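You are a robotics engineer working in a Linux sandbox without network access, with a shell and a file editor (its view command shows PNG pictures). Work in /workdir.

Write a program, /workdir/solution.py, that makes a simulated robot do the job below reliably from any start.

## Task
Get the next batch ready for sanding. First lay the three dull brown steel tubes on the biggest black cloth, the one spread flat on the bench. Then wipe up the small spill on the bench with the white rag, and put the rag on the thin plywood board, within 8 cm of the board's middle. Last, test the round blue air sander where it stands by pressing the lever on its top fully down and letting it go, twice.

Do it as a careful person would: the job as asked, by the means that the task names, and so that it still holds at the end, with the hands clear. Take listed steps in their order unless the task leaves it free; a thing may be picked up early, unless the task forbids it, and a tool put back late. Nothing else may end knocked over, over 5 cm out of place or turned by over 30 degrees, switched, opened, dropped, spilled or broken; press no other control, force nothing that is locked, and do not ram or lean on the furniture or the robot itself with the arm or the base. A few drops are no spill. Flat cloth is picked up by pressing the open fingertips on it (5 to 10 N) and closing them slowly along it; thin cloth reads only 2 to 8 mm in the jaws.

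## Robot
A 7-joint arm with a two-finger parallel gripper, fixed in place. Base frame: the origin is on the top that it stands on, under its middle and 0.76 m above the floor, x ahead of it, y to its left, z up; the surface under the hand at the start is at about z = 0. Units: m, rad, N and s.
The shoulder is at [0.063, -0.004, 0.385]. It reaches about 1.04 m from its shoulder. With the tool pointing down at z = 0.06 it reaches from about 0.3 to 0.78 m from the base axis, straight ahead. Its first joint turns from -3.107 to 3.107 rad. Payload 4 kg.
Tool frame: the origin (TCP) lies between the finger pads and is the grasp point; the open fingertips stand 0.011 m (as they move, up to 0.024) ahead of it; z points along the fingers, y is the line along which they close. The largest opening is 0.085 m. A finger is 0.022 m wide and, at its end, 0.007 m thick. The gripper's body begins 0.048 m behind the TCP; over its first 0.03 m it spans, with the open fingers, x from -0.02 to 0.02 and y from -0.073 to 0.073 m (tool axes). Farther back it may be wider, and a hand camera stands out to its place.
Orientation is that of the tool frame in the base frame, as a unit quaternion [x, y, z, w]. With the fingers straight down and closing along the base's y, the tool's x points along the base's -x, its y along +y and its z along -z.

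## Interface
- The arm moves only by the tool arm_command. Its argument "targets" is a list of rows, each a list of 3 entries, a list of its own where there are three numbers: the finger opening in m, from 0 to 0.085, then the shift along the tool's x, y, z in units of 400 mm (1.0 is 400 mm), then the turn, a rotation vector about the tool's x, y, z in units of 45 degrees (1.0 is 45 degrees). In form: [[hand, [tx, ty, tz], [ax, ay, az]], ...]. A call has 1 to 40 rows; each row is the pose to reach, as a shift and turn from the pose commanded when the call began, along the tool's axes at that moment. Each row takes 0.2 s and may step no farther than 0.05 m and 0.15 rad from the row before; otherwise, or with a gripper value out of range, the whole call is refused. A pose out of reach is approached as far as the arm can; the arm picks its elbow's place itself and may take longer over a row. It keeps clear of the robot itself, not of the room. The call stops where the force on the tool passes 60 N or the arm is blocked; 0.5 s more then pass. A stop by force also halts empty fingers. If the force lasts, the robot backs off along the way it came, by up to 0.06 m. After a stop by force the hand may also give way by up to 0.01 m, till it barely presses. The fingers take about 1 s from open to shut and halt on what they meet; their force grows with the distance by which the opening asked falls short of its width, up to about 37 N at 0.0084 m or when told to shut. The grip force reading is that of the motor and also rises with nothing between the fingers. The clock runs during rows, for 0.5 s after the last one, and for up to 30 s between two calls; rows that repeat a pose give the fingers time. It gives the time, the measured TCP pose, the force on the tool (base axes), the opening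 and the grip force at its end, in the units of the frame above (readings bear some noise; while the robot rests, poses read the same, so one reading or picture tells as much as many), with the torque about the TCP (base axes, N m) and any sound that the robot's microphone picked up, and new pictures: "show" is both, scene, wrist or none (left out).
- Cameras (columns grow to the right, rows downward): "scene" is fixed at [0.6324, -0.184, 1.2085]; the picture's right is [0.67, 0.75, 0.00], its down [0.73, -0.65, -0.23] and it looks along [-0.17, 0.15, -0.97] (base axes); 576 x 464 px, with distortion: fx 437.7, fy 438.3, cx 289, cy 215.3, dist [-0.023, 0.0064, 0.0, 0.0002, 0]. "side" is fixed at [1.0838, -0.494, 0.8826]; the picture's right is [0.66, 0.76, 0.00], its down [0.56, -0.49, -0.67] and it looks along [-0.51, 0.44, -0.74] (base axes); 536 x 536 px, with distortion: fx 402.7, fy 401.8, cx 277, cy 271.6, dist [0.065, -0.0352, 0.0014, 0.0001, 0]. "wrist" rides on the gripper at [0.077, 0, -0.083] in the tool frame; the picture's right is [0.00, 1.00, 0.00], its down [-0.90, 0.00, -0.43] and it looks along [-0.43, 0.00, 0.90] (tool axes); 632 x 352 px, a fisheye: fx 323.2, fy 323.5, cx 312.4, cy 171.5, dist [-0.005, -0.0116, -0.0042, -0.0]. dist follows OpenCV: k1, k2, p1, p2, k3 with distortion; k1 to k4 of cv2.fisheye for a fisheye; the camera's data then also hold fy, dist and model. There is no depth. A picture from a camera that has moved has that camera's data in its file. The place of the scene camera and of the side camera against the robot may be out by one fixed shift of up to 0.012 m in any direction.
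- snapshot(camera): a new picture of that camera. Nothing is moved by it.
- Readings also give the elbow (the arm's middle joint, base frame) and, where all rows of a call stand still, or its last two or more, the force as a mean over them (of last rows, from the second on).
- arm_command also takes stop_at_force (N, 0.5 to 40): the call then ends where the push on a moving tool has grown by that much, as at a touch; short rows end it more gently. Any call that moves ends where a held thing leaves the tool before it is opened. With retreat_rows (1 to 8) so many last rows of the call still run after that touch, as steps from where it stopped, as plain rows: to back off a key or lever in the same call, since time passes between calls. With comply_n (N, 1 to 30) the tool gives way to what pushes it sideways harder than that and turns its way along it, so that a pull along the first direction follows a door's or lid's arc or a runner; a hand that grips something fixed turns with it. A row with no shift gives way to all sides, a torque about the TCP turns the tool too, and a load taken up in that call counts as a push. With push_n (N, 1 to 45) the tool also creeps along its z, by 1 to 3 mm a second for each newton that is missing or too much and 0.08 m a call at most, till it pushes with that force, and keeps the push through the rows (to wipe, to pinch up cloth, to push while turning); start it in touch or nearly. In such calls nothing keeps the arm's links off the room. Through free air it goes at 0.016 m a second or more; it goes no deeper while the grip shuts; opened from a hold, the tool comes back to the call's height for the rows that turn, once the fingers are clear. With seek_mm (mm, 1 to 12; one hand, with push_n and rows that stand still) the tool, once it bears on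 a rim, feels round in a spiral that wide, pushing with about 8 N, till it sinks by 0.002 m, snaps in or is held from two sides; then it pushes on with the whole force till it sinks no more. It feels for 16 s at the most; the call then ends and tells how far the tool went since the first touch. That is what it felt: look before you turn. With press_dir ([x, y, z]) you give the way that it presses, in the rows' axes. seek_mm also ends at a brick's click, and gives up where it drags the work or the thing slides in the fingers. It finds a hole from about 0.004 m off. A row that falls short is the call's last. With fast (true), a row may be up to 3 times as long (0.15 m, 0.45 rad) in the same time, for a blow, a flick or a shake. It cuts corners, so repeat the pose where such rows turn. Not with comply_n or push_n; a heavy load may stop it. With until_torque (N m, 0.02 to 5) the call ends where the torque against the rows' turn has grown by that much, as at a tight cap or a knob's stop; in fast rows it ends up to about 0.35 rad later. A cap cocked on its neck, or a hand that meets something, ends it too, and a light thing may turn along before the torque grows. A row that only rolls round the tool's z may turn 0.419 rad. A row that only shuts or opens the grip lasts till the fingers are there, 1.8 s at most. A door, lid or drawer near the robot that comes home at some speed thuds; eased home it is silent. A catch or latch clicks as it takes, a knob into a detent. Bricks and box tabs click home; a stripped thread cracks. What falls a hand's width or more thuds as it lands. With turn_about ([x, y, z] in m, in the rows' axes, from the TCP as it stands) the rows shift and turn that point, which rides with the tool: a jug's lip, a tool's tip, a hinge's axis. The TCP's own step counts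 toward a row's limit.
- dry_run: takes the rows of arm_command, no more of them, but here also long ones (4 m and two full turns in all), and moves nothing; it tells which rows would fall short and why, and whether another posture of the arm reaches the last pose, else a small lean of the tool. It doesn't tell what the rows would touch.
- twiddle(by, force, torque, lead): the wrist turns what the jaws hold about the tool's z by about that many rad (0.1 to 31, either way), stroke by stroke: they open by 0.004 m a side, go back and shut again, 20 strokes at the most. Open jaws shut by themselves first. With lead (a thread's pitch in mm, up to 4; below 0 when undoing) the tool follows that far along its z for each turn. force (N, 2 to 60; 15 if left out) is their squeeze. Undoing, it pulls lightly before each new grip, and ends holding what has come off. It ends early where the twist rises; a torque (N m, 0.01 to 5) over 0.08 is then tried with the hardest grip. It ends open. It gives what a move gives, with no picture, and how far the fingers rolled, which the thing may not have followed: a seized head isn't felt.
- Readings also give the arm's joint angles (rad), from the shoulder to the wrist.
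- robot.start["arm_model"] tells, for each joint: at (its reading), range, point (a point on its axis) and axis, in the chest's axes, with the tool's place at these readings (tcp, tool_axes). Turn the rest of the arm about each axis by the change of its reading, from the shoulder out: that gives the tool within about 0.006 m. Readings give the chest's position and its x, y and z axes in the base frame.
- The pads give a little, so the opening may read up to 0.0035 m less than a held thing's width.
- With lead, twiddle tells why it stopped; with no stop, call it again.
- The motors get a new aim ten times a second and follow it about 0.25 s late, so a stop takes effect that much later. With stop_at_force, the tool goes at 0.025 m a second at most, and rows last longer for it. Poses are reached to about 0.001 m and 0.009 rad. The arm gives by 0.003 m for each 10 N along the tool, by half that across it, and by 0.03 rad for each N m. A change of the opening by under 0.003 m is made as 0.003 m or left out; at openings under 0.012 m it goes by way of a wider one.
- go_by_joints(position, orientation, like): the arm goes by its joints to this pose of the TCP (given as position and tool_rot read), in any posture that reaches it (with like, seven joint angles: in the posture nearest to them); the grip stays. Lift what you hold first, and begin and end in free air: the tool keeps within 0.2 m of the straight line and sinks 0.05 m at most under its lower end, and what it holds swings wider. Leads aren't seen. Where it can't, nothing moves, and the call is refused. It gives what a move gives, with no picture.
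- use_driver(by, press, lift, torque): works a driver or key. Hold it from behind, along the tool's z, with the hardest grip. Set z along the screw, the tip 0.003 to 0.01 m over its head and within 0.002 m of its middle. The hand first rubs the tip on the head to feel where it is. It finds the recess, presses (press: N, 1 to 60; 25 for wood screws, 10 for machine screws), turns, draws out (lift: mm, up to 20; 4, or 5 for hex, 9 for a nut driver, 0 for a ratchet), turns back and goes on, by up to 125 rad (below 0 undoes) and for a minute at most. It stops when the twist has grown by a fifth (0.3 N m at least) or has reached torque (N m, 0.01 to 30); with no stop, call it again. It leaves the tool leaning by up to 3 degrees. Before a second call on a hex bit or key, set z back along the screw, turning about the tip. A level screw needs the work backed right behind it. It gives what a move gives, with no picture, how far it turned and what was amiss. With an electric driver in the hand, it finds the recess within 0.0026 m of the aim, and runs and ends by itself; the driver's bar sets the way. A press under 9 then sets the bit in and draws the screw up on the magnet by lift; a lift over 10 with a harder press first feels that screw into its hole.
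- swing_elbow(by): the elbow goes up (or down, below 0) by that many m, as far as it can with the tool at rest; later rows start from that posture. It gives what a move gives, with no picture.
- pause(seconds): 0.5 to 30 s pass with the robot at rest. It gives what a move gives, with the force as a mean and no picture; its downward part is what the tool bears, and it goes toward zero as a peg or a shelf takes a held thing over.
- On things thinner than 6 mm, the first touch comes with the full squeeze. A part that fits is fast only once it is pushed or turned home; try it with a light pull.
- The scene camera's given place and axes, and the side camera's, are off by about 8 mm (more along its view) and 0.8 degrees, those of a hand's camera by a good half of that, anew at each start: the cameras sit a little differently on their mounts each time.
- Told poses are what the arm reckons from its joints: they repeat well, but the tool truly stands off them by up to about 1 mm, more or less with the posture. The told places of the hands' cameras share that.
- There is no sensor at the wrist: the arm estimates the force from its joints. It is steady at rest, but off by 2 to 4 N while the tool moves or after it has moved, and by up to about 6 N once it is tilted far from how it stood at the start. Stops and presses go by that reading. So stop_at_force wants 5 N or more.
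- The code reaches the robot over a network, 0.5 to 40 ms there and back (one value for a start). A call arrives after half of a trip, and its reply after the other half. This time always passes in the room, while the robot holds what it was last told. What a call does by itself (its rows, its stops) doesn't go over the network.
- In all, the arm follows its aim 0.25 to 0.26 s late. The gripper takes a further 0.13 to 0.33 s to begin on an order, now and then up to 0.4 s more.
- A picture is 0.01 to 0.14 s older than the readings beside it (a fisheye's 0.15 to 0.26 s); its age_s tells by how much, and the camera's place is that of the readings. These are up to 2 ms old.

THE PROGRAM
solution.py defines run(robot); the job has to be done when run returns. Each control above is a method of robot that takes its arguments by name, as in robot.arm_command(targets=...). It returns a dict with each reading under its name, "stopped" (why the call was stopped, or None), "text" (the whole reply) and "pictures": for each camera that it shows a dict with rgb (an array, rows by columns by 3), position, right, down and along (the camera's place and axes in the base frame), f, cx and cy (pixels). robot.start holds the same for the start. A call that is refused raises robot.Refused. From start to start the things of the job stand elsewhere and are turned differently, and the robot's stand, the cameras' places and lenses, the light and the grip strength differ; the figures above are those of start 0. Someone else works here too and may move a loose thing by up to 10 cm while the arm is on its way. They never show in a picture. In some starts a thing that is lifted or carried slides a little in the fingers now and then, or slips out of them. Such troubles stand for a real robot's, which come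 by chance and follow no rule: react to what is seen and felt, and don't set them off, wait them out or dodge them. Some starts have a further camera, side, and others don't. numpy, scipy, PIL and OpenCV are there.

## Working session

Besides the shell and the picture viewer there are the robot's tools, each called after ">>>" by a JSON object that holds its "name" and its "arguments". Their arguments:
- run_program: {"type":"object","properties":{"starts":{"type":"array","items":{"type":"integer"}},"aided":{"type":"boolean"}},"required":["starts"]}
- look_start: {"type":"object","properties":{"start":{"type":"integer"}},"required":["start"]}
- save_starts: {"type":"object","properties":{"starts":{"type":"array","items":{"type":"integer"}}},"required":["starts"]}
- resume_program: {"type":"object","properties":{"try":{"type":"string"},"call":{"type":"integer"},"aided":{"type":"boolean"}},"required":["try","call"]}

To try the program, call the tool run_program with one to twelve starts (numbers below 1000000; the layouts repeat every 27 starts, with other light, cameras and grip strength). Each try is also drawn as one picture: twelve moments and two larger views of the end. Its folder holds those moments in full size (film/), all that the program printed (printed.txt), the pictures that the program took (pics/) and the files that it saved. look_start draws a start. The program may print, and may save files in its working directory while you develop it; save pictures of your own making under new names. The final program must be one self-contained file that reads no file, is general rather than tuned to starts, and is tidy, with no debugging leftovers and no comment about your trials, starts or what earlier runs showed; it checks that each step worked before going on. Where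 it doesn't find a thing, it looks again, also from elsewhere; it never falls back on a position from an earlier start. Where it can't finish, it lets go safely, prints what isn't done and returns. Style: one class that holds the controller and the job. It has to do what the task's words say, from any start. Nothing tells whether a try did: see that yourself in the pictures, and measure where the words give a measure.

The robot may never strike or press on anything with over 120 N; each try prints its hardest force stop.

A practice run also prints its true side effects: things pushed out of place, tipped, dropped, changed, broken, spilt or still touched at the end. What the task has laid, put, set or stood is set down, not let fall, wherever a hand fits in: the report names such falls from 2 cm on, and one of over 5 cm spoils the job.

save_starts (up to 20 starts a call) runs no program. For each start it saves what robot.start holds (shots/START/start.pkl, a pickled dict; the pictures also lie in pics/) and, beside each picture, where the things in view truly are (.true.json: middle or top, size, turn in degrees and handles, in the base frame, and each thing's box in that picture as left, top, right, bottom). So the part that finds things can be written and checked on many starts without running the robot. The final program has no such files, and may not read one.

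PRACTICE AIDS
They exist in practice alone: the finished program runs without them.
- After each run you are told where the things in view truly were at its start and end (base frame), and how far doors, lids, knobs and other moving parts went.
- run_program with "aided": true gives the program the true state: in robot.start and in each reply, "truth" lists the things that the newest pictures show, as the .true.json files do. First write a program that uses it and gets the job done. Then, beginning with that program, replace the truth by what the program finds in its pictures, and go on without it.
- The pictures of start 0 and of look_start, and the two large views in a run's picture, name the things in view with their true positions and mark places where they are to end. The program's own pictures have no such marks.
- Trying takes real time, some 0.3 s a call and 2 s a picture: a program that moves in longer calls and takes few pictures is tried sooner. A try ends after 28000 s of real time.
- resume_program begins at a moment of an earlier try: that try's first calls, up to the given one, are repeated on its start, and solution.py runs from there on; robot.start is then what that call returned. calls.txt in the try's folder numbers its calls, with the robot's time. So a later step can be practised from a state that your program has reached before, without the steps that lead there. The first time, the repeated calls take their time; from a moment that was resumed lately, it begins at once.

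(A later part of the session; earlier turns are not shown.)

```bash
cd /workdir; cat dev/parts/a_head.py dev/parts/b_cam.py
```

```text
"""Gets a sanding bench ready: tubes onto the cloth, spill wiped, rag onto the board, sander tested."""

import cv2
import numpy as np
from scipy import ndimage
from scipy.spatial.transform import Rotation

UP = np.array([0.0, 0.0, 1.0])
DOWN = Rotation.from_rotvec([np.pi, 0.0, 0.0])

# The robot, in its base frame.
SHOULDER = np.array([0.06, 0.0, 0.385])
HAND_LENGTH = 0.3095
WRIST_RANGE = (0.255, 0.728)
PLATE = np.array([[-0.10, -0.125, 0.065], [0.122, 0.225, 0.102]])
FOOT, FOOT_RADIUS = np.array([0.0, 0.0]), 0.125
MAST = np.array([-0.06, 0.17])
WIDE_OPEN = 0.085
FINGER_WIDTH, FINGER_THICKNESS = 0.022, 0.007
ROLL_LIMIT = 2.2
HAND_OUTLINE = np.array(
    [[x * i, y * k, z] for x, y, z in ((0.014, 0.036, -0.012), (0.02, 0.062, -0.05), (0.02, 0.073, -0.08),
                                      (0.038, 0.04, -0.07), (0.042, 0.042, -0.15))
     for i in (-1, 1) for k in (-1, 0, 1)]
    + [[x, y, -0.08] for x in (0.06, 0.105) for y in (-0.06, -0.03, 0.0, 0.03, 0.06)])

# The things of the job.
TUBE_COUNT = 3
TUBE_LENGTH, TUBE_RADIUS = 0.32, 0.0065
BOARD_TOP = 0.009
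RAG_WHITE = np.array([0.985, 0.988, 1.027])
SANDER_SKIRT_HEIGHT = 0.035
LEVER_PAD_HEIGHT, LEVER_TRAVEL = 0.113, 0.014

# How they are handled.
TOUCH_FORCE, PINCH_FORCE, WIPE_FORCE, LEVER_FORCE_LIMIT = 6.0, 7.0, 8.0, 50.0
TUBE_OPENING, RAG_OPENING = 0.028, 0.06
TUBE_DRAG_LIFT, TUBE_LIFT, TUBE_HIGH_LIFT = 0.008, 0.04, 0.14
RAG_LIFT, TRAVEL_HEIGHT = 0.18, 0.18
RAKE_GAP = 0.03
CLOTH_MARGIN = 0.05
RAG_TOLERANCE = 0.05
WIPE_RADIUS = 0.052
SMEAR_CELL, SMEAR_RANGE, DRY_AREA = 0.002, 0.135, 6e-5

# The map of the bench: a grid of cells seen from above.
CELL = 0.004
MAP_ORIGIN = np.array([-0.40, -1.12])
MAP_SHAPE = (420, 560)
FIRST_SURVEY = [(-0.9, 0.45), (0.0, 0.6), (0.9, 0.5)]
WIDE_SURVEY = [(-1.4, 0.45), (-0.6, 0.62), (-0.2, 0.35), (0.15, 0.8), (0.7, 0.7), (1.3, 0.42)]


class BenchJob:
    """The arm's controller, its sight and the job."""

    def __init__(self, robot):
        self.robot = robot
        self.reading = robot.start
        self.pos = np.array(robot.start["position"], float)
        self.rot = Rotation.from_quat(robot.start["tool_rot"])
        self.opening = WIDE_OPEN
        self.camera_shift = {name: np.zeros(3) for name in robot.start["pictures"]}
        self.camera_gain = {name: np.ones(3) for name in robot.start["pictures"]}
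        self.grid = MAP_ORIGIN + CELL * np.moveaxis(np.indices(MAP_SHAPE), 0, -1)
        self.cloth = np.zeros(MAP_SHAPE, bool)
        self.clutter = np.zeros(MAP_SHAPE, bool)
        self.things = {}
        self.tubes = []
        self.missed_grasps = []
        self.rag_shape = None
        self.wet_place = None
        self.wiped = []

    # ------------------------------------------------------------------ geometry

    @staticmethod
    def at_height(xy, z):
        xy = np.asarray(xy, float)[..., :2]
        return np.concatenate([xy, np.full(xy.shape[:-1] + (1,), z)], axis=-1)

    @staticmethod
    def heading(angle):
        return np.stack([np.cos(angle), np.sin(angle)], axis=-1)

    @staticmethod
    def angle_of(vector):
        return np.arctan2(vector[..., 1], vector[..., 0])

    @staticmethod
    def wrap(angle, period=2 * np.pi):
        return (angle + period / 2) % period - period / 2

    @staticmethod
    def radius_of(points):
        return np.linalg.norm(np.asarray(points)[..., :2] - SHOULDER[:2], axis=-1)

    @staticmethod
    def yaw(angle):
        return Rotation.from_rotvec(np.multiply.outer(angle, UP))

    def turned(self, shape, angle):
        """Flat points turned about the origin, once for each angle."""
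        return (shape[:, :1] * self.heading(angle)[..., None, :]
                + shape[:, 1:] * self.heading(angle + np.pi / 2)[..., None, :])

    @staticmethod
    def combinations(*values):
        return [axis.ravel() for axis in np.meshgrid(*values, indexing="ij")]

    @staticmethod
    def lookup(layer, points):
        """The values of a map layer at these places."""
        cells = (np.asarray(points)[..., :2] - MAP_ORIGIN) / CELL
        values = ndimage.map_coordinates(np.asarray(layer, np.float32), cells.reshape(-1, 2).T,
                                         order=1, mode="nearest")
        return values.reshape(cells.shape[:-1])

    @staticmethod
    def distance_to(mask):
        """A map layer of the distance to the nearest marked cell, up to 1 m."""
        cells = cv2.distanceTransform((~mask).astype(np.uint8), cv2.DIST_L2, 5)
        return np.minimum(cells * CELL, 1.0)

    def grown(self, mask, margin):
        return self.distance_to(mask) <= margin

    def without_specks(self, mask, radius):
        return self.grown(~self.grown(~mask, radius), radius)

    def without_gaps(self, mask, radius):
        return ~self.without_specks(~mask, radius)

    @staticmethod
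    def hull(mask):
        filled = np.zeros(mask.shape, np.uint8)
        if mask.any():
            cv2.fillConvexPoly(filled, cv2.convexHull(cv2.findNonZero(mask.astype(np.uint8))), 1)
        return filled > 0

    @staticmethod
    def patches(mask, least, most, cell=CELL):
        """The connected parts of a mask whose area lies in this range."""
        count, labels, stats, _ = cv2.connectedComponentsWithStats(mask.astype(np.uint8))
        return [labels == k for k in range(1, count)
                if least <= stats[k, cv2.CC_STAT_AREA] * cell ** 2 <= most]

    def along_tube(self, centre, angle, count=17):
        steps = np.linspace(-0.5, 0.5, count)[:, None] * TUBE_LENGTH
        return np.asarray(centre)[..., None, :] + steps * self.heading(angle)[..., None, :]

    def distance_to_tube(self, points, tube):
        """How far these places are from a tube's axis."""
        axis = self.heading(tube["angle"])
        offset = np.asarray(points)[..., :2] - tube["centre"]
        along = np.clip(offset @ axis, -TUBE_LENGTH / 2, TUBE_LENGTH / 2)
        return np.linalg.norm(offset - along[..., None] * axis, axis=-1)

    # ------------------------------------------------------------------ cameras

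    @staticmethod
    def project(view, points):
        """The pixels at which a view shows these points; far outside for those it can't show."""
        offset = np.asarray(points, float) - view["position"]
        x, y, z = offset @ view["right"], offset @ view["down"], offset @ view["along"]
        k = view.get("dist", np.zeros(5))
        if view.get("model") == "fisheye":
            radius = np.hypot(x, y) + 1e-12
            angle = np.arctan2(radius, z)
            t = angle * angle
            scale = angle * (1 + t * (k[0] + t * (k[1] + t * (k[2] + t * k[3])))) / radius
            u, v, ahead = x * scale, y * scale, angle < 1.4
        else:
            a, b = x / np.maximum(z, 1e-3), y / np.maximum(z, 1e-3)
            t = np.minimum(a * a + b * b, 1.5)
            scale = 1 + t * (k[0] + t * (k[1] + t * k[4]))
            u = a * scale + 2 * k[2] * a * b + k[3] * (t + 2 * a * a)
            v = b * scale + 2 * k[3] * a * b + k[2] * (t + 2 * b * b)
            ahead = z > 0.05
        pixels = np.stack([view["f"] * u + view["cx"],
                           view.get("fy", view["f"]) * v + view["cy"]], axis=-1)
        return np.where(ahead[..., None], pixels, -9999.0).astype(np.float32)

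    def joint_places(self):
        """Where the arm's joints are now."""
        model = self.robot.start["arm_model"]
        points, axes = np.array(model["point"], float), np.array(model["axis"], float)
        for k, turn in enumerate(np.subtract(self.reading["joint angles"], model["at"])):
            rotation = Rotation.from_rotvec(axes[k] * turn)
            points[k:] = points[k] + rotation.apply(points[k:] - points[k])
            axes[k:] = rotation.apply(axes[k:])
        return points + self.reading["chest position"]

    def robot_cover(self, view):
        """The pixels of a view that the robot, or the rag in its hand, may hide."""
        cover = np.zeros(view["rgb"].shape[:2], np.uint8)
        pos, rot = self.measured_pose()

        def box(corners, place=lambda points: points):
            points = np.stack(self.combinations(*np.linspace(*corners, 4).T), axis=-1)
            pixels = self.project(view, place(points))
            pixels = pixels[pixels[:, 0] > -9000].astype(np.int32)
            if len(pixels):
                cv2.fillConvexPoly(cover, cv2.convexHull(pixels), 1)

        def rod(start, end, radius, count=24):
            points = np.linspace(start, end, count)
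            for point, pixel in zip(points, self.project(view, points)):
                offset = point - view["position"]
                depth = np.linalg.norm(offset) if view["name"] == "wrist" else offset @ view["along"]
                if pixel[0] > -9000:
                    cv2.circle(cover, pixel.astype(int).tolist(), int(view["f"] * radius / depth), 1, -1)

        box(PLATE + [[-0.015, -0.015, 0.0], [0.015, 0.015, 0.0]])
        rod(self.at_height(FOOT, 0.0), self.at_height(FOOT, 0.02), FOOT_RADIUS - 0.02)
        rod(self.at_height(MAST, 0.1), self.at_height(MAST, 1.0), 0.05)
        rod(self.at_height(SHOULDER, 0.1), SHOULDER, 0.07)
        if view["name"] == "wrist":
            gap, tip = self.reading["width"] / 2, self.tip_ahead(self.reading["width"])
            for side in ([1, 1, 1], [1, -1, 1]):
                for corners in ([[-0.014, gap - 0.003, tip - 0.05], [0.014, gap + 0.016, tip + 0.002]],
                                [[-0.02, min(gap, 0.025), -0.065], [0.022, gap + 0.036, tip - 0.036]],
                                [[-0.02, 0.03, -0.075], [0.018, 0.075, -0.045]]):
                    box(np.multiply(corners, side), lambda points: pos + rot.apply(points))
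            if self.rag_shape is not None:
                cover |= self.held_rag_in(view, self.project(view, pos + rot.apply([0.0, 0.0, tip + 0.01])))
            rows, columns = np.indices(cover.shape)
            cover[np.hypot(columns - view["cx"], rows - view["cy"]) > view["f"]] = 1
        else:
            joints = self.joint_places()
            rod(joints[1], joints[3], 0.10)
            rod(joints[3], joints[5], 0.10)
            rod(joints[5], pos + rot.apply([0, 0, -0.04]), 0.09)
            rod(pos + rot.apply([0.08, -0.06, -0.1]), pos + rot.apply([0.08, 0.06, -0.1]), 0.05)
            if self.rag_shape is not None:
                rod(pos - 0.07 * UP, pos - 0.11 * UP, 0.11)
        return cover > 0

    @staticmethod
    def held_rag_in(view, pinch):
        """The pixels of the pale thing that hangs from the pinch in a view of the hand camera."""
        light, red, yellow = cv2.split(cv2.GaussianBlur(view["lab"], (0, 0), 1.5))
        _, labels = cv2.connectedComponents(((light > 45) & (red < 9) & (yellow < 0.4 * light)).astype(np.uint8))
        rows, columns = np.indices(labels.shape)
        near = labels[np.hypot(columns - pinch[0], rows - pinch[1]) < 45]
        rag = ndimage.binary_fill_holes(np.isin(labels, near[near > 0]))
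        return cv2.dilate(rag.astype(np.uint8), np.ones((41, 41), np.uint8))

    def as_view(self, name, picture):
        """A picture with its camera's place corrected, its colours and what the robot hides."""
        view = dict(picture, name=name, tool=self.measured_pose()[1])
        shift = self.camera_shift[name]
        view["position"] = picture["position"] + (view["tool"].apply(shift) if name == "wrist" else shift)
        view["lab"] = self.balanced_colours(view)
        view["free"] = (~self.robot_cover(view)).astype(np.uint8)
        return view

    def balanced_colours(self, view):
        rgb = np.clip(view["rgb"] * self.camera_gain[view["name"]] / 255, 0, 1)
        return cv2.cvtColor(rgb.astype(np.float32), cv2.COLOR_RGB2Lab)

    def sample(self, view, places, z):
        """The Lab colours that a view shows at a grid of places, and whether it shows them."""
        pixels = self.project(view, self.at_height(places, z))
        lab = cv2.remap(view["lab"], pixels, None, cv2.INTER_LINEAR, borderMode=cv2.BORDER_REPLICATE)
        seen = cv2.remap(view["free"], pixels, None, cv2.INTER_NEAREST) > 0
        slant = np.linalg.norm(places - view["position"][:2], axis=-1) / (view["position"][2] - z)
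        return lab, seen & (slant < 1.8)

    def from_above(self, view):
        """A view laid on the map: lightness, redness, yellowness and the cells that it shows."""
        if "map" not in view:
            lab, seen = self.sample(view, self.grid, 0.006)
            view["map"] = (*cv2.split(cv2.GaussianBlur(lab, (0, 0), 0.7)), seen)
        return view["map"]

    def sharpness(self, view, places):
        """A weight for what a view shows of these places: more for near and steep sight."""
        distance = np.linalg.norm(self.at_height(places, 0.0) - view["position"], axis=-1)
        return (view["f"] / 400) ** 2 * view["position"][2] / distance ** 3

    def calibrate_hand_camera(self, views):
        """Finds how the hand camera sits on its mount from the outline of the open finger pads."""
        shade = np.mean([np.log(view["rgb"].mean(axis=2) + 15) for view in views], axis=0)
        shade = cv2.GaussianBlur(shade, (0, 0), 0.8)
        x, y, z = FINGER_WIDTH / 2, WIDE_OPEN / 2, self.tip_ahead(WIDE_OPEN)
        edges = (([x, y + 0.0013, z - 0.024], [x, y + 0.0013, z], [1, 0, 0]),
                 ([x, y, z], [-x, y, z], [0, 0, 1]),
                 ([-x, y, z], [-x, y, z - 0.02], [-1, 0, 0]))
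        pairs = np.array([[(np.linspace(start, end, 12)[1:-1] + reach * np.array(outward)) * [1, side, 1]
                           for start, end, outward in edges for side in (-1, 1)]
                          for reach in (-0.0014, 0.0014)]).reshape(2, -1, 3)
        pos, rot = self.measured_pose()
        best = np.zeros(3)
        for span, count in ((0.0132, 23), (0.001, 9)):
            shifts = best + np.stack(self.combinations(*[np.linspace(-span, span, count)] * 3), axis=-1)
            pixels = self.project(views[-1], pos + (pairs - shifts[:, None, None]) @ rot.as_matrix().T)
            values = ndimage.map_coordinates(shade, [pixels[..., 1], pixels[..., 0]], order=1, mode="nearest")
            best = shifts[np.tanh((values[:, 1] - values[:, 0]) / 0.6).mean(axis=1).argmax()]
        self.camera_shift["wrist"] += best
        for view in views:
            view["position"] = view["position"] + view["tool"].apply(best)

    def calibrate_colours(self, name, views):
        """Takes the colour cast out of a camera, with the rag as its white card."""
        views = [view for view in views if view["name"] == name]
        inner = ~self.grown(~self.mask_of("rag"), 0.02)
        lab = np.concatenate([np.dstack(self.from_above(view)[:3])[inner & self.colours(view)[0]] for view in views])
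        lab = lab[lab[:, 0] < 92]
        if len(lab) > 100:
            white = cv2.cvtColor(np.median(lab, axis=0)[None, None], cv2.COLOR_Lab2RGB)[0, 0]
            self.camera_gain[name] = RAG_WHITE * white.mean() / white
            for view in views:
                view["lab"] = self.balanced_colours(view)
                del view["map"]

    def calibrate_fixed_camera(self, name, views):
        """Shifts a fixed camera till its views of the bench agree with the hand camera's."""
        def mosaic(camera):
            chosen = [view for view in views if view["name"] == camera]
            weights = [self.from_above(view)[3] * self.sharpness(view, self.grid) ** 2 for view in chosen]
            total = np.sum(weights, axis=0)
            yellow = sum(weight * self.from_above(view)[2] for weight, view in zip(weights, chosen))
            yellow = yellow / np.maximum(total, 1e-9)
            detail = cv2.GaussianBlur(yellow, (0, 0), 1.5) - cv2.GaussianBlur(yellow, (0, 0), 4)
            return (detail * ~self.grown(total == 0, 0.03)).astype(np.float32)

        reach = 14
        match = cv2.matchTemplate(mosaic("wrist"), mosaic(name)[reach:-reach, reach:-reach], cv2.TM_CCORR_NORMED)
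        if match.max() > 0.15:
            shift = self.at_height((np.array(np.unravel_index(match.argmax(), match.shape)) - reach) * CELL, 0.0)
            self.camera_shift[name] += shift
            for view in views:
                if view["name"] == name:
                    view["position"] = view["position"] + shift
                    del view["map"]
```

```bash
cd /workdir; cat dev/parts/c_find.py
```

```text
    # ------------------------------------------------------------------ finding things

    def colours(self, view):
        """The cells of a view that are pale, and those that have the colour of wood."""
        light, red, yellow, seen = self.from_above(view)
        bench = seen & (red > 4) & (yellow < 1.4 * red + 2) & (yellow > 0)
        level = np.median(light[bench]) if bench.sum() > 300 else 33.0
        bright = seen & (light > 1.2 * level + 5)
        pale = bright & (light > 1.25 * level + 9) & (np.abs(red) < 9) & (yellow > -17) & (yellow < 20)
        wood = bright & (yellow >= 20) & (yellow > 1.6 * red)
        return pale, wood

    @staticmethod
    def local_median(values, valid, size):
        """The median round each cell of values between 0 and 127, counting invalid cells as typical."""
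        filled = np.where(valid, values, np.median(values[valid]) if valid.any() else 0.0)
        return cv2.medianBlur(np.clip(2 * filled, 0, 255).astype(np.uint8), size) / 2

    def describe(self, view, mask):
        """A patch of a view as a thing: its middle, its area and how well it is seen."""
        rim = self.grown(mask, 0.02) & ~self.grown(mask, 0.008)
        centre = self.grid[mask].mean(axis=0)
        whole = self.from_above(view)[3][rim].mean()
        return {"centre": centre, "mask": mask, "rim": rim, "whole": whole, "area": mask.sum() * CELL ** 2,
                "radius": self.distance_to(~mask).max(),
                "score": whole ** 4 * np.sqrt(self.sharpness(view, centre))}

    def boards_in(self, view):
        """Broad patches of wood."""
        wood = self.without_specks(self.without_gaps(self.colours(view)[1], 0.006), 0.02)
        cores = self.patches(~self.grown(~wood, 0.052), 0.001, 0.03)
        return [self.describe(view, wood & self.grown(core, 0.078)) for core in cores]

    def rags_in(self, view):
        """Pale patches of a rag's size that lie on the bench and aren't striped like a pile of tubes."""
        light = self.from_above(view)[0]
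        pale = ndimage.binary_fill_holes(self.without_gaps(self.colours(view)[0], 0.006))
        slopes = np.stack(np.gradient(light), axis=-1)
        found = []
        for mask in self.patches(self.without_specks(pale, 0.012), 0.007, 0.07):
            rag = self.describe(view, mask)
            inner = slopes[~self.grown(~mask, 0.012)]
            weak, strong = np.linalg.eigvalsh(inner.T @ inner)
            if strong < 5 * weak and rag["whole"] > 0.55 and rag["radius"] > 0.028:
                rag["score"] *= np.interp(rag["area"], [0.007, 0.025], [0.1, 1.0])
                found.append(rag)
        return found

    def spills_in(self, view):
        """Small, compact, orange-brown patches that stand alone on the bench."""
        light, red, yellow, seen = self.from_above(view)
        glow = light + yellow - 0.6 * red
        excess = glow - self.local_median(glow, seen, 41)
        found = []
        for mask in self.patches(self.without_specks(self.without_gaps(seen & (excess > 16), 0.006), 0.009), 0.0007, 0.007):
            hue = np.median(red[mask]) / max(np.median(yellow[mask]), 1.0)
            if not (0.33 < hue < 0.66 and np.median(yellow[mask]) > 18):
                continue
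            spill = self.describe(view, mask)
            bench = (np.abs(excess) < 14) & (red > 0) & (glow < np.median(glow[mask]) - 14)
            if bench[spill["rim"]].mean() > 0.8 and spill["whole"] > 0.8 and spill["area"] < 9 * spill["radius"] ** 2:
                spill["score"] *= (np.interp(hue, [0.33, 0.43], [0.2, 1.0])
                                   * np.interp(spill["area"], [0.0007, 0.002, 0.004, 0.007], [0.3, 1.0, 1.0, 0.1]))
                found.append(spill)
        return found

    def sanders_in(self, view):
        """Strongly blue patches or rings of the size of the sander's skirt."""
        lab, seen = self.sample(view, self.grid, SANDER_SKIRT_HEIGHT)
        light, red, yellow = cv2.split(cv2.GaussianBlur(lab, (0, 0), 0.7))
        blue = seen & (yellow < -17) & (red < -0.35 * yellow) & (light > 18) & (light < 75)
        blue = np.any([np.zeros_like(blue)] + self.patches(blue, 0.00015, 0.02), axis=0)
        found = []
        for patch in self.patches(self.grown(blue, 0.02), 0.004, 0.04):
            sander = self.describe(view, self.hull(patch & blue))
            if 0.0012 < sander["area"] < 0.02:
                sander["score"] *= (np.interp(-np.median(yellow[patch & blue]), [18, 26], [0.1, 1.0])
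                                    * np.interp(sander["area"], [0.0012, 0.003], [0.3, 1.0]))
                found.append(sander)
        return found

    def find(self, name, views, near=None):
        """The best sighting of a thing at the place on which most views agree, or None."""
        detect = {"board": self.boards_in, "rag": self.rags_in,
                  "spill": self.spills_in, "sander": self.sanders_in}[name]
        centre, radius = (SHOULDER[:2], 1.05) if near is None else (near, 0.22)
        sightings = [thing for view in views for thing in detect(view)
                     if np.linalg.norm(thing["centre"] - centre) < radius]
        if not sightings:
            return None
        self.things[name] = max(sightings, key=lambda thing: thing["score"] + sum(
            other["score"] for other in sightings if np.linalg.norm(other["centre"] - thing["centre"]) < 0.05))
        return self.things[name]

    def vote(self, views, masks):
        """The cells that are marked in most of the views that show them."""
        weights = [self.from_above(view)[3] * self.sharpness(view, self.grid) for view in views]
        return sum(weight * (mask - 0.5) for weight, mask in zip(weights, masks)) > 0

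    def find_cloth(self, views):
        """The broadest stretch of even blue-black on the bench; no cells if there is none."""
        smooth = [[cv2.medianBlur(cv2.blur(layer, (3, 3)), 5) for layer in self.from_above(view)[:3]] for view in views]
        seen = [self.from_above(view)[3] for view in views]
        for limit in np.arange(-7.0, 2.5, 1.0):
            dark = self.vote(views, [(light < 50) & (np.abs(red) < 7) & (yellow < limit) for light, red, yellow in smooth])
            depth = self.distance_to(~self.without_gaps(dark, 0.016))
            if depth.max() > 0.14:
                break
        else:
            return np.zeros(MAP_SHAPE, bool)
        middle = self.grown(depth == depth.max(), 0.12)
        voters, masks = [], []
        for view, (light, red, yellow), shown in zip(views, smooth, seen):
            if shown[middle].mean() > 0.25:
                level, tint, cast = (np.median(layer[middle & shown]) for layer in (light, red, yellow))
                voters.append(view)
                masks.append((light > 0.55 * level) & (light < 1.45 * level) & (np.abs(red - tint) < 2.5)
                             & (np.abs(yellow - cast) < 2.8))
        cloth = self.without_specks(self.vote(voters, masks) & self.grown(middle, 0.37), 0.008)
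        cloth = self.without_specks(self.without_gaps(cloth, 0.016), 0.04)
        return max(self.patches(cloth, 0.0, 9.0), key=lambda patch: patch[middle].sum(), default=cloth)

    def find_clutter(self, views):
        """Everything that is to be left alone and kept clear of."""
        clutter = self.vote(views, [self.without_gaps(np.logical_or(*self.colours(view)), 0.006) for view in views])
        for name in ("board", "rag", "spill"):
            clutter &= ~self.grown(self.mask_of(name), 0.016)
        return self.without_specks(clutter, 0.016) | self.grown(self.mask_of("sander"), 0.02)

    def mask_of(self, name):
        return self.things[name]["mask"] if name in self.things else np.zeros(MAP_SHAPE, bool)

    def trace_tube(self, view, centre, angle, slack=0.006):
        """Follows a light core between dark edges near this line; a tube, if it has a tube's length."""
        along, across = np.arange(-0.36, 0.361, 0.002), np.arange(-0.04, 0.0405, 0.001)
        length, middle = round(TUBE_LENGTH / 0.002), len(across) // 2
        for attempt in range(3):
            axis, normal = self.heading(angle), self.heading(angle + np.pi / 2)
            lab, seen = self.sample(view, centre + along[:, None, None] * axis + across[:, None] * normal, TUBE_RADIUS)
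            shade = cv2.blur(np.log(lab[..., 0] + 8), (3, 7))
            edges = ndimage.minimum_filter1d(shade, 4, axis=1)
            band = ndimage.uniform_filter1d(shade, 11, axis=1)
            core = shade - np.maximum(np.roll(edges, 6, axis=1), np.roll(edges, -7, axis=1))
            ground = np.minimum(np.roll(band, 14, axis=1), np.roll(band, -14, axis=1))
            against_pale = (ground - band - 0.2) * (ground > np.log(56))
            strength = np.maximum(core, against_pale) * seen
            if attempt == 2:
                break
            offsets, slopes = self.combinations(*((np.arange(-slack, slack + 1e-4, 0.001), np.arange(-0.08, 0.081, 0.008))
                                                  if attempt == 0 else
                                                  (np.arange(-0.002, 0.0021, 0.0005), np.arange(-0.014, 0.015, 0.002))))
            rows = np.flatnonzero(np.abs(along) < (0.24 if attempt == 0 else TUBE_LENGTH / 2))[::3]
            columns = middle + (offsets[:, None] + slopes[:, None] * along[rows]) / 0.001
            level = ndimage.gaussian_filter1d(np.sqrt(np.clip(strength, 0, 1)), 1.5, axis=1)
            best = ndimage.map_coordinates(level, np.broadcast_arrays(rows, columns), order=1).sum(axis=1).argmax()
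            line = np.clip(np.round(middle + (offsets[best] + slopes[best] * along) / 0.001), 0, 2 * middle).astype(int)
            rows = np.arange(len(along))
            evidence = (np.clip(strength[rows, line] / 0.16, 0, 1) - 0.5) * seen[rows, line]
            slide = along[(np.convolve(evidence, np.ones(length), "same") - np.abs(along)).argmax()]
            centre = centre + slide * axis + (offsets[best] + slopes[best] * slide) * normal
            angle += np.arctan(slopes[best])
        present, shown = strength[:, middle - 2:middle + 3].max(axis=1) > 0.08, seen[:, middle]
        body = shown & (np.abs(along) < TUBE_LENGTH / 2 - 0.006)
        if body.sum() < 0.3 * length or present[body].mean() < 0.85:
            return None
        ends = [shown & (np.abs(side * along - TUBE_LENGTH / 2 - 0.04) < 0.028) for side in (-1, 1)]
        overrun = [present[end].mean() for end in ends if end.sum() > 4]
        _, red, yellow = np.median(lab[body, middle], axis=0)
        sides = np.median(np.linalg.norm((lab[body, middle + 13] - lab[body, middle - 13]) * [0.5, 1, 1], axis=1))
        score = (body.sum() / length * (0.4 + 0.3 * len(overrun)) * (1 - 0.85 * np.mean(overrun or [0]))
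                 * np.interp(yellow, [0.5, 4, 15, 22], [0, 1, 1, 0]) * np.interp(red, [-2, 1, 9, 14], [0, 1, 1, 0])
                 * np.interp(np.median(strength[body, middle]), [0.08, 0.35], [0.2, 1])
                 * np.interp(present[body].mean(), [0.85, 0.97], [0.3, 1]) * np.interp(sides, [4, 9], [1, 0.6]))
        if score < 0.15:
            return None
        return {"centre": centre, "angle": angle, "score": score, "weight": score ** 2 * self.sharpness(view, centre)}

    def sight_along_tube(self, view, tube, slack):
        """Corrects a tube's place from close by, as the band that changes most across; None if it isn't there."""
        along, across = np.arange(-0.28, 0.281, 0.002), np.arange(-0.06, 0.0601, 0.0005)
        axis, normal = self.heading(tube["angle"]), self.heading(tube["angle"] + np.pi / 2)
        places = tube["centre"] + along[:, None, None] * axis + across[:, None] * normal
        lab, seen = self.sample(view, places, TUBE_RADIUS)
        looks = cv2.GaussianBlur(np.dstack([np.log(lab[..., 0] + 8), 0.02 * lab[..., 1:]]), (0, 0), 1.2)
        change = np.sqrt(np.minimum(np.linalg.norm(np.gradient(looks, axis=1), axis=-1), 0.06))
        band = ndimage.uniform_filter1d(np.where(seen, change, 0.08), 31, axis=1)
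        seen = ndimage.minimum_filter1d(seen, 31, axis=1)
        strength = (band - np.minimum(np.roll(band, 40, axis=1), np.roll(band, -40, axis=1))) * seen
        body = np.flatnonzero((np.abs(along) < TUBE_LENGTH / 2) & seen[:, len(across) // 2])
        if len(body) < 30:
            return None
        lever = along - along[body].mean()
        offsets, slopes = self.combinations(np.arange(-slack, slack + 1e-4, 0.0005), np.linspace(-6, 6, 31) * slack)
        columns = (offsets[:, None] + slopes[:, None] * lever - across[0]) / 0.0005
        values = ndimage.map_coordinates(strength, np.broadcast_arrays(np.arange(len(along)), columns), order=1)
        best = np.argmax(values[:, body].sum(axis=1) * (1 - 0.3 * np.abs(slopes)))
        level = np.percentile(values[best, body], 30)
        if level < 0.06 or abs(offsets[best]) > slack - 0.0004:
            return None
        shown = ndimage.map_coordinates(seen, [np.arange(len(along)), columns[best]], order=0)
        evidence = (np.clip(values[best] / level, 0, 1) - 0.5) * shown
        cover = np.convolve(evidence, np.ones(round(TUBE_LENGTH / 0.002) + 1), "same")
        row = np.argmax(cover - 50 * np.abs(along))
        return {"centre": tube["centre"] + along[row] * axis + (offsets[best] + slopes[best] * lever[row]) * normal,
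                "angle": tube["angle"] + slopes[best]}

    def tubes_in(self, view):
        """The dull tubes that a view shows."""
        shown = self.grid[self.from_above(view)[3]]
        if not len(shown):
            return []
        cell = 0.0025
        places = np.stack(np.meshgrid(*(np.arange(low, high, cell) for low, high in zip(shown.min(0), shown.max(0))),
                                      indexing="ij"), axis=-1)
        lab, _ = self.sample(view, places, TUBE_RADIUS)
        shade = np.clip(110 * np.log((lab[..., 0] + 8) / 12), 0, 255).astype(np.uint8)
        lines = cv2.createLineSegmentDetector().detect(shade)[0]
        lines = [] if lines is None else list(places[0, 0] + cell * lines.reshape(-1, 2, 2)[..., ::-1])
        lines += [self.along_tube(tube["centre"], tube["angle"], 2) for tube in self.tubes]
        allowed = self.from_above(view)[3] & ~self.grown(self.clutter, 0.012)
        tubes = []
        for start, end in sorted(lines, key=lambda line: -np.linalg.norm(line[1] - line[0])):
            points = np.linspace(start, end, 7)
            if np.linalg.norm(end - start) < 0.06:
                break
            if self.lookup(allowed, points).mean() < 0.6 \
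                    or any(self.distance_to_tube(points, tube).max() < 0.012 for tube in tubes):
                continue
            tube = self.trace_tube(view, points[3], self.angle_of(end - start), slack=0.009)
            if tube and all(self.tube_gap(tube, other) > 0.008 for other in tubes):
                tubes.append(tube)
        return tubes

    def tube_gap(self, tube, other):
        """How far one sighting of a tube lies from another."""
        return np.median(self.distance_to_tube(self.along_tube(tube["centre"], tube["angle"]), other))

    def shows(self, view, tube):
        return self.lookup(self.from_above(view)[3], self.along_tube(tube["centre"], tube["angle"])).mean() > 0.75

    def update_tubes(self, views):
        """Replaces what is known of the tubes by what these views agree on; hidden ones are kept."""
        sightings = [dict(tube, views={k}) for k, view in enumerate(views) for tube in self.tubes_in(view)]
        merged = []
        for sighting in sorted(sightings, key=lambda tube: -tube["weight"]):
            same = [tube for tube in merged
                    if not tube["views"] & sighting["views"] and self.tube_gap(sighting, tube) < 0.025]
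            if same:
                tube = min(same, key=lambda tube: self.tube_gap(sighting, tube))
                tube["views"] |= sighting["views"]
                tube["score"] += sighting["score"]
            else:
                merged.append(sighting)
        tubes = []
        for tube in merged:
            tube["score"] /= 0.5 + sum(k in tube["views"] or self.shows(view, tube) for k, view in enumerate(views))
            known = [old["score"] for old in self.tubes if self.tube_gap(tube, old) < 0.025]
            tube["score"] = max([tube["score"]] + known)
            if tube["score"] > 0.22 and self.radius_of(tube["centre"]) < 1.15:
                tubes.append(tube)
        self.tubes = tubes + [old for old in self.tubes if not any(self.shows(view, old) for view in views)
                              and all(self.tube_gap(old, tube) >= 0.025 for tube in tubes)]

    def find_lever_pad(self, view, near):
        """The middle of the pale square pad on the sander's lever, or None."""
        cell = 0.001
        places = near + cell * (np.moveaxis(np.indices((261, 261)), 0, -1) - 130)
        lab, seen = self.sample(view, places, LEVER_PAD_HEIGHT)
        light, red, yellow = cv2.split(cv2.GaussianBlur(lab, (0, 0), 1.0))
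        blue = ndimage.binary_opening(seen & (yellow < -13) & (red < -0.35 * yellow))
        if blue.sum() * cell ** 2 < 0.00015:
            return None
        grey = light * (ndimage.binary_dilation(seen, iterations=10) & (np.abs(red) < 8) & (np.abs(yellow) < 13))
        plateau = cv2.erode(grey, cv2.getStructuringElement(cv2.MORPH_ELLIPSE, (21, 21)))
        plateau[ndimage.distance_transform_edt(~blue) * cell > 0.06] = 0
        if plateau.max() < 45:
            return None
        bright = ndimage.binary_opening(grey > 0.85 * plateau.max(), iterations=3)
        patch = max(self.patches(bright, 0.0, 1.0, cell), key=lambda part: plateau[part].max())
        depth = ndimage.distance_transform_edt(patch) * cell
        return places[depth > depth.max() - 0.002].mean(axis=0) if 0.011 < depth.max() < 0.026 else None

    def find_smears(self, view, place):
        """The sharp-edged, yellowish spots that a view shows on the bare bench around this place."""
        offsets = SMEAR_CELL * (np.moveaxis(np.indices((181, 181)), 0, -1) - 90)
        radius = np.linalg.norm(offsets, axis=-1)
        lab, seen = self.sample(view, place + offsets, 0.0)
        light, red, yellow = cv2.split(cv2.GaussianBlur(lab, (0, 0), 0.8))
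        pale = self.without_specks(self.colours(view)[0], 0.016)
        things = self.clutter | self.mask_of("board") | self.hull(self.cloth) | pale
        bare = ndimage.binary_erosion(seen, iterations=4) & (self.lookup(self.distance_to(things), place + offsets) > 0.022)
        if not bare.any():
            return np.empty((0, 2))
        glow = light + yellow - 0.6 * red
        ground = self.local_median(glow, bare, 61)
        wet = np.zeros_like(bare)
        for spot in self.patches(glow > ground + 9, 2e-5, 1.0, SMEAR_CELL):
            rim = ndimage.binary_dilation(spot, iterations=5) & ~ndimage.binary_dilation(spot, iterations=2)
            brighter, yellower = (np.median(layer[spot]) - np.median(layer[rim]) for layer in (glow, yellow))
            if (bare & (radius < SMEAR_RANGE))[spot].mean() > 0.7 and brighter > 9 and yellower > 3:
                wet |= spot
        return (place + offsets)[wet]

    def refit_board(self, views):
        """Fits the board's known outline to what shows of it beside the rag and the arm."""
        board = self.things["board"]
        evidence = np.zeros(MAP_SHAPE)
        for view in views:
            pale, wood = self.colours(view)
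            shown = self.from_above(view)[3] & ~self.grown(self.without_gaps(pale, 0.03), 0.004)
            evidence += shown * np.where(wood & ~self.clutter, 1.0, -1.0) * self.sharpness(view, board["centre"])
        evidence = np.tanh(2 * evidence).astype(np.float32)
        shape = self.grid[::2, ::2][board["mask"][::2, ::2]] - board["centre"]
        best = np.zeros(3)
        for reach, turn, count in ((0.12, 0.6, 13), (0.016, 0.08, 9)):
            moves = best + np.stack(self.combinations(*(np.linspace(-r, r, count) for r in (reach, reach, turn))), axis=-1)
            points = board["centre"] + moves[:, None, :2] + self.turned(shape, moves[:, 2])
            fit = self.lookup(evidence, points).mean(axis=1) - np.linalg.norm(moves * [0.6, 0.6, 0.05], axis=1)
            best, outline = moves[fit.argmax()], points[fit.argmax()]
        mask = np.zeros(MAP_SHAPE, bool)
        mask[tuple(np.clip(np.round((outline - MAP_ORIGIN) / CELL), 0, np.subtract(MAP_SHAPE, 1)).astype(int).T)] = True
        support = self.lookup(evidence, outline)
        if np.linalg.norm(best[:2]) > 0.012 and (support > 0.3).mean() > 0.2 and (support < -0.3).mean() < 0.15:
            self.things["board"] = dict(board, centre=board["centre"] + best[:2], mask=self.hull(mask))
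```

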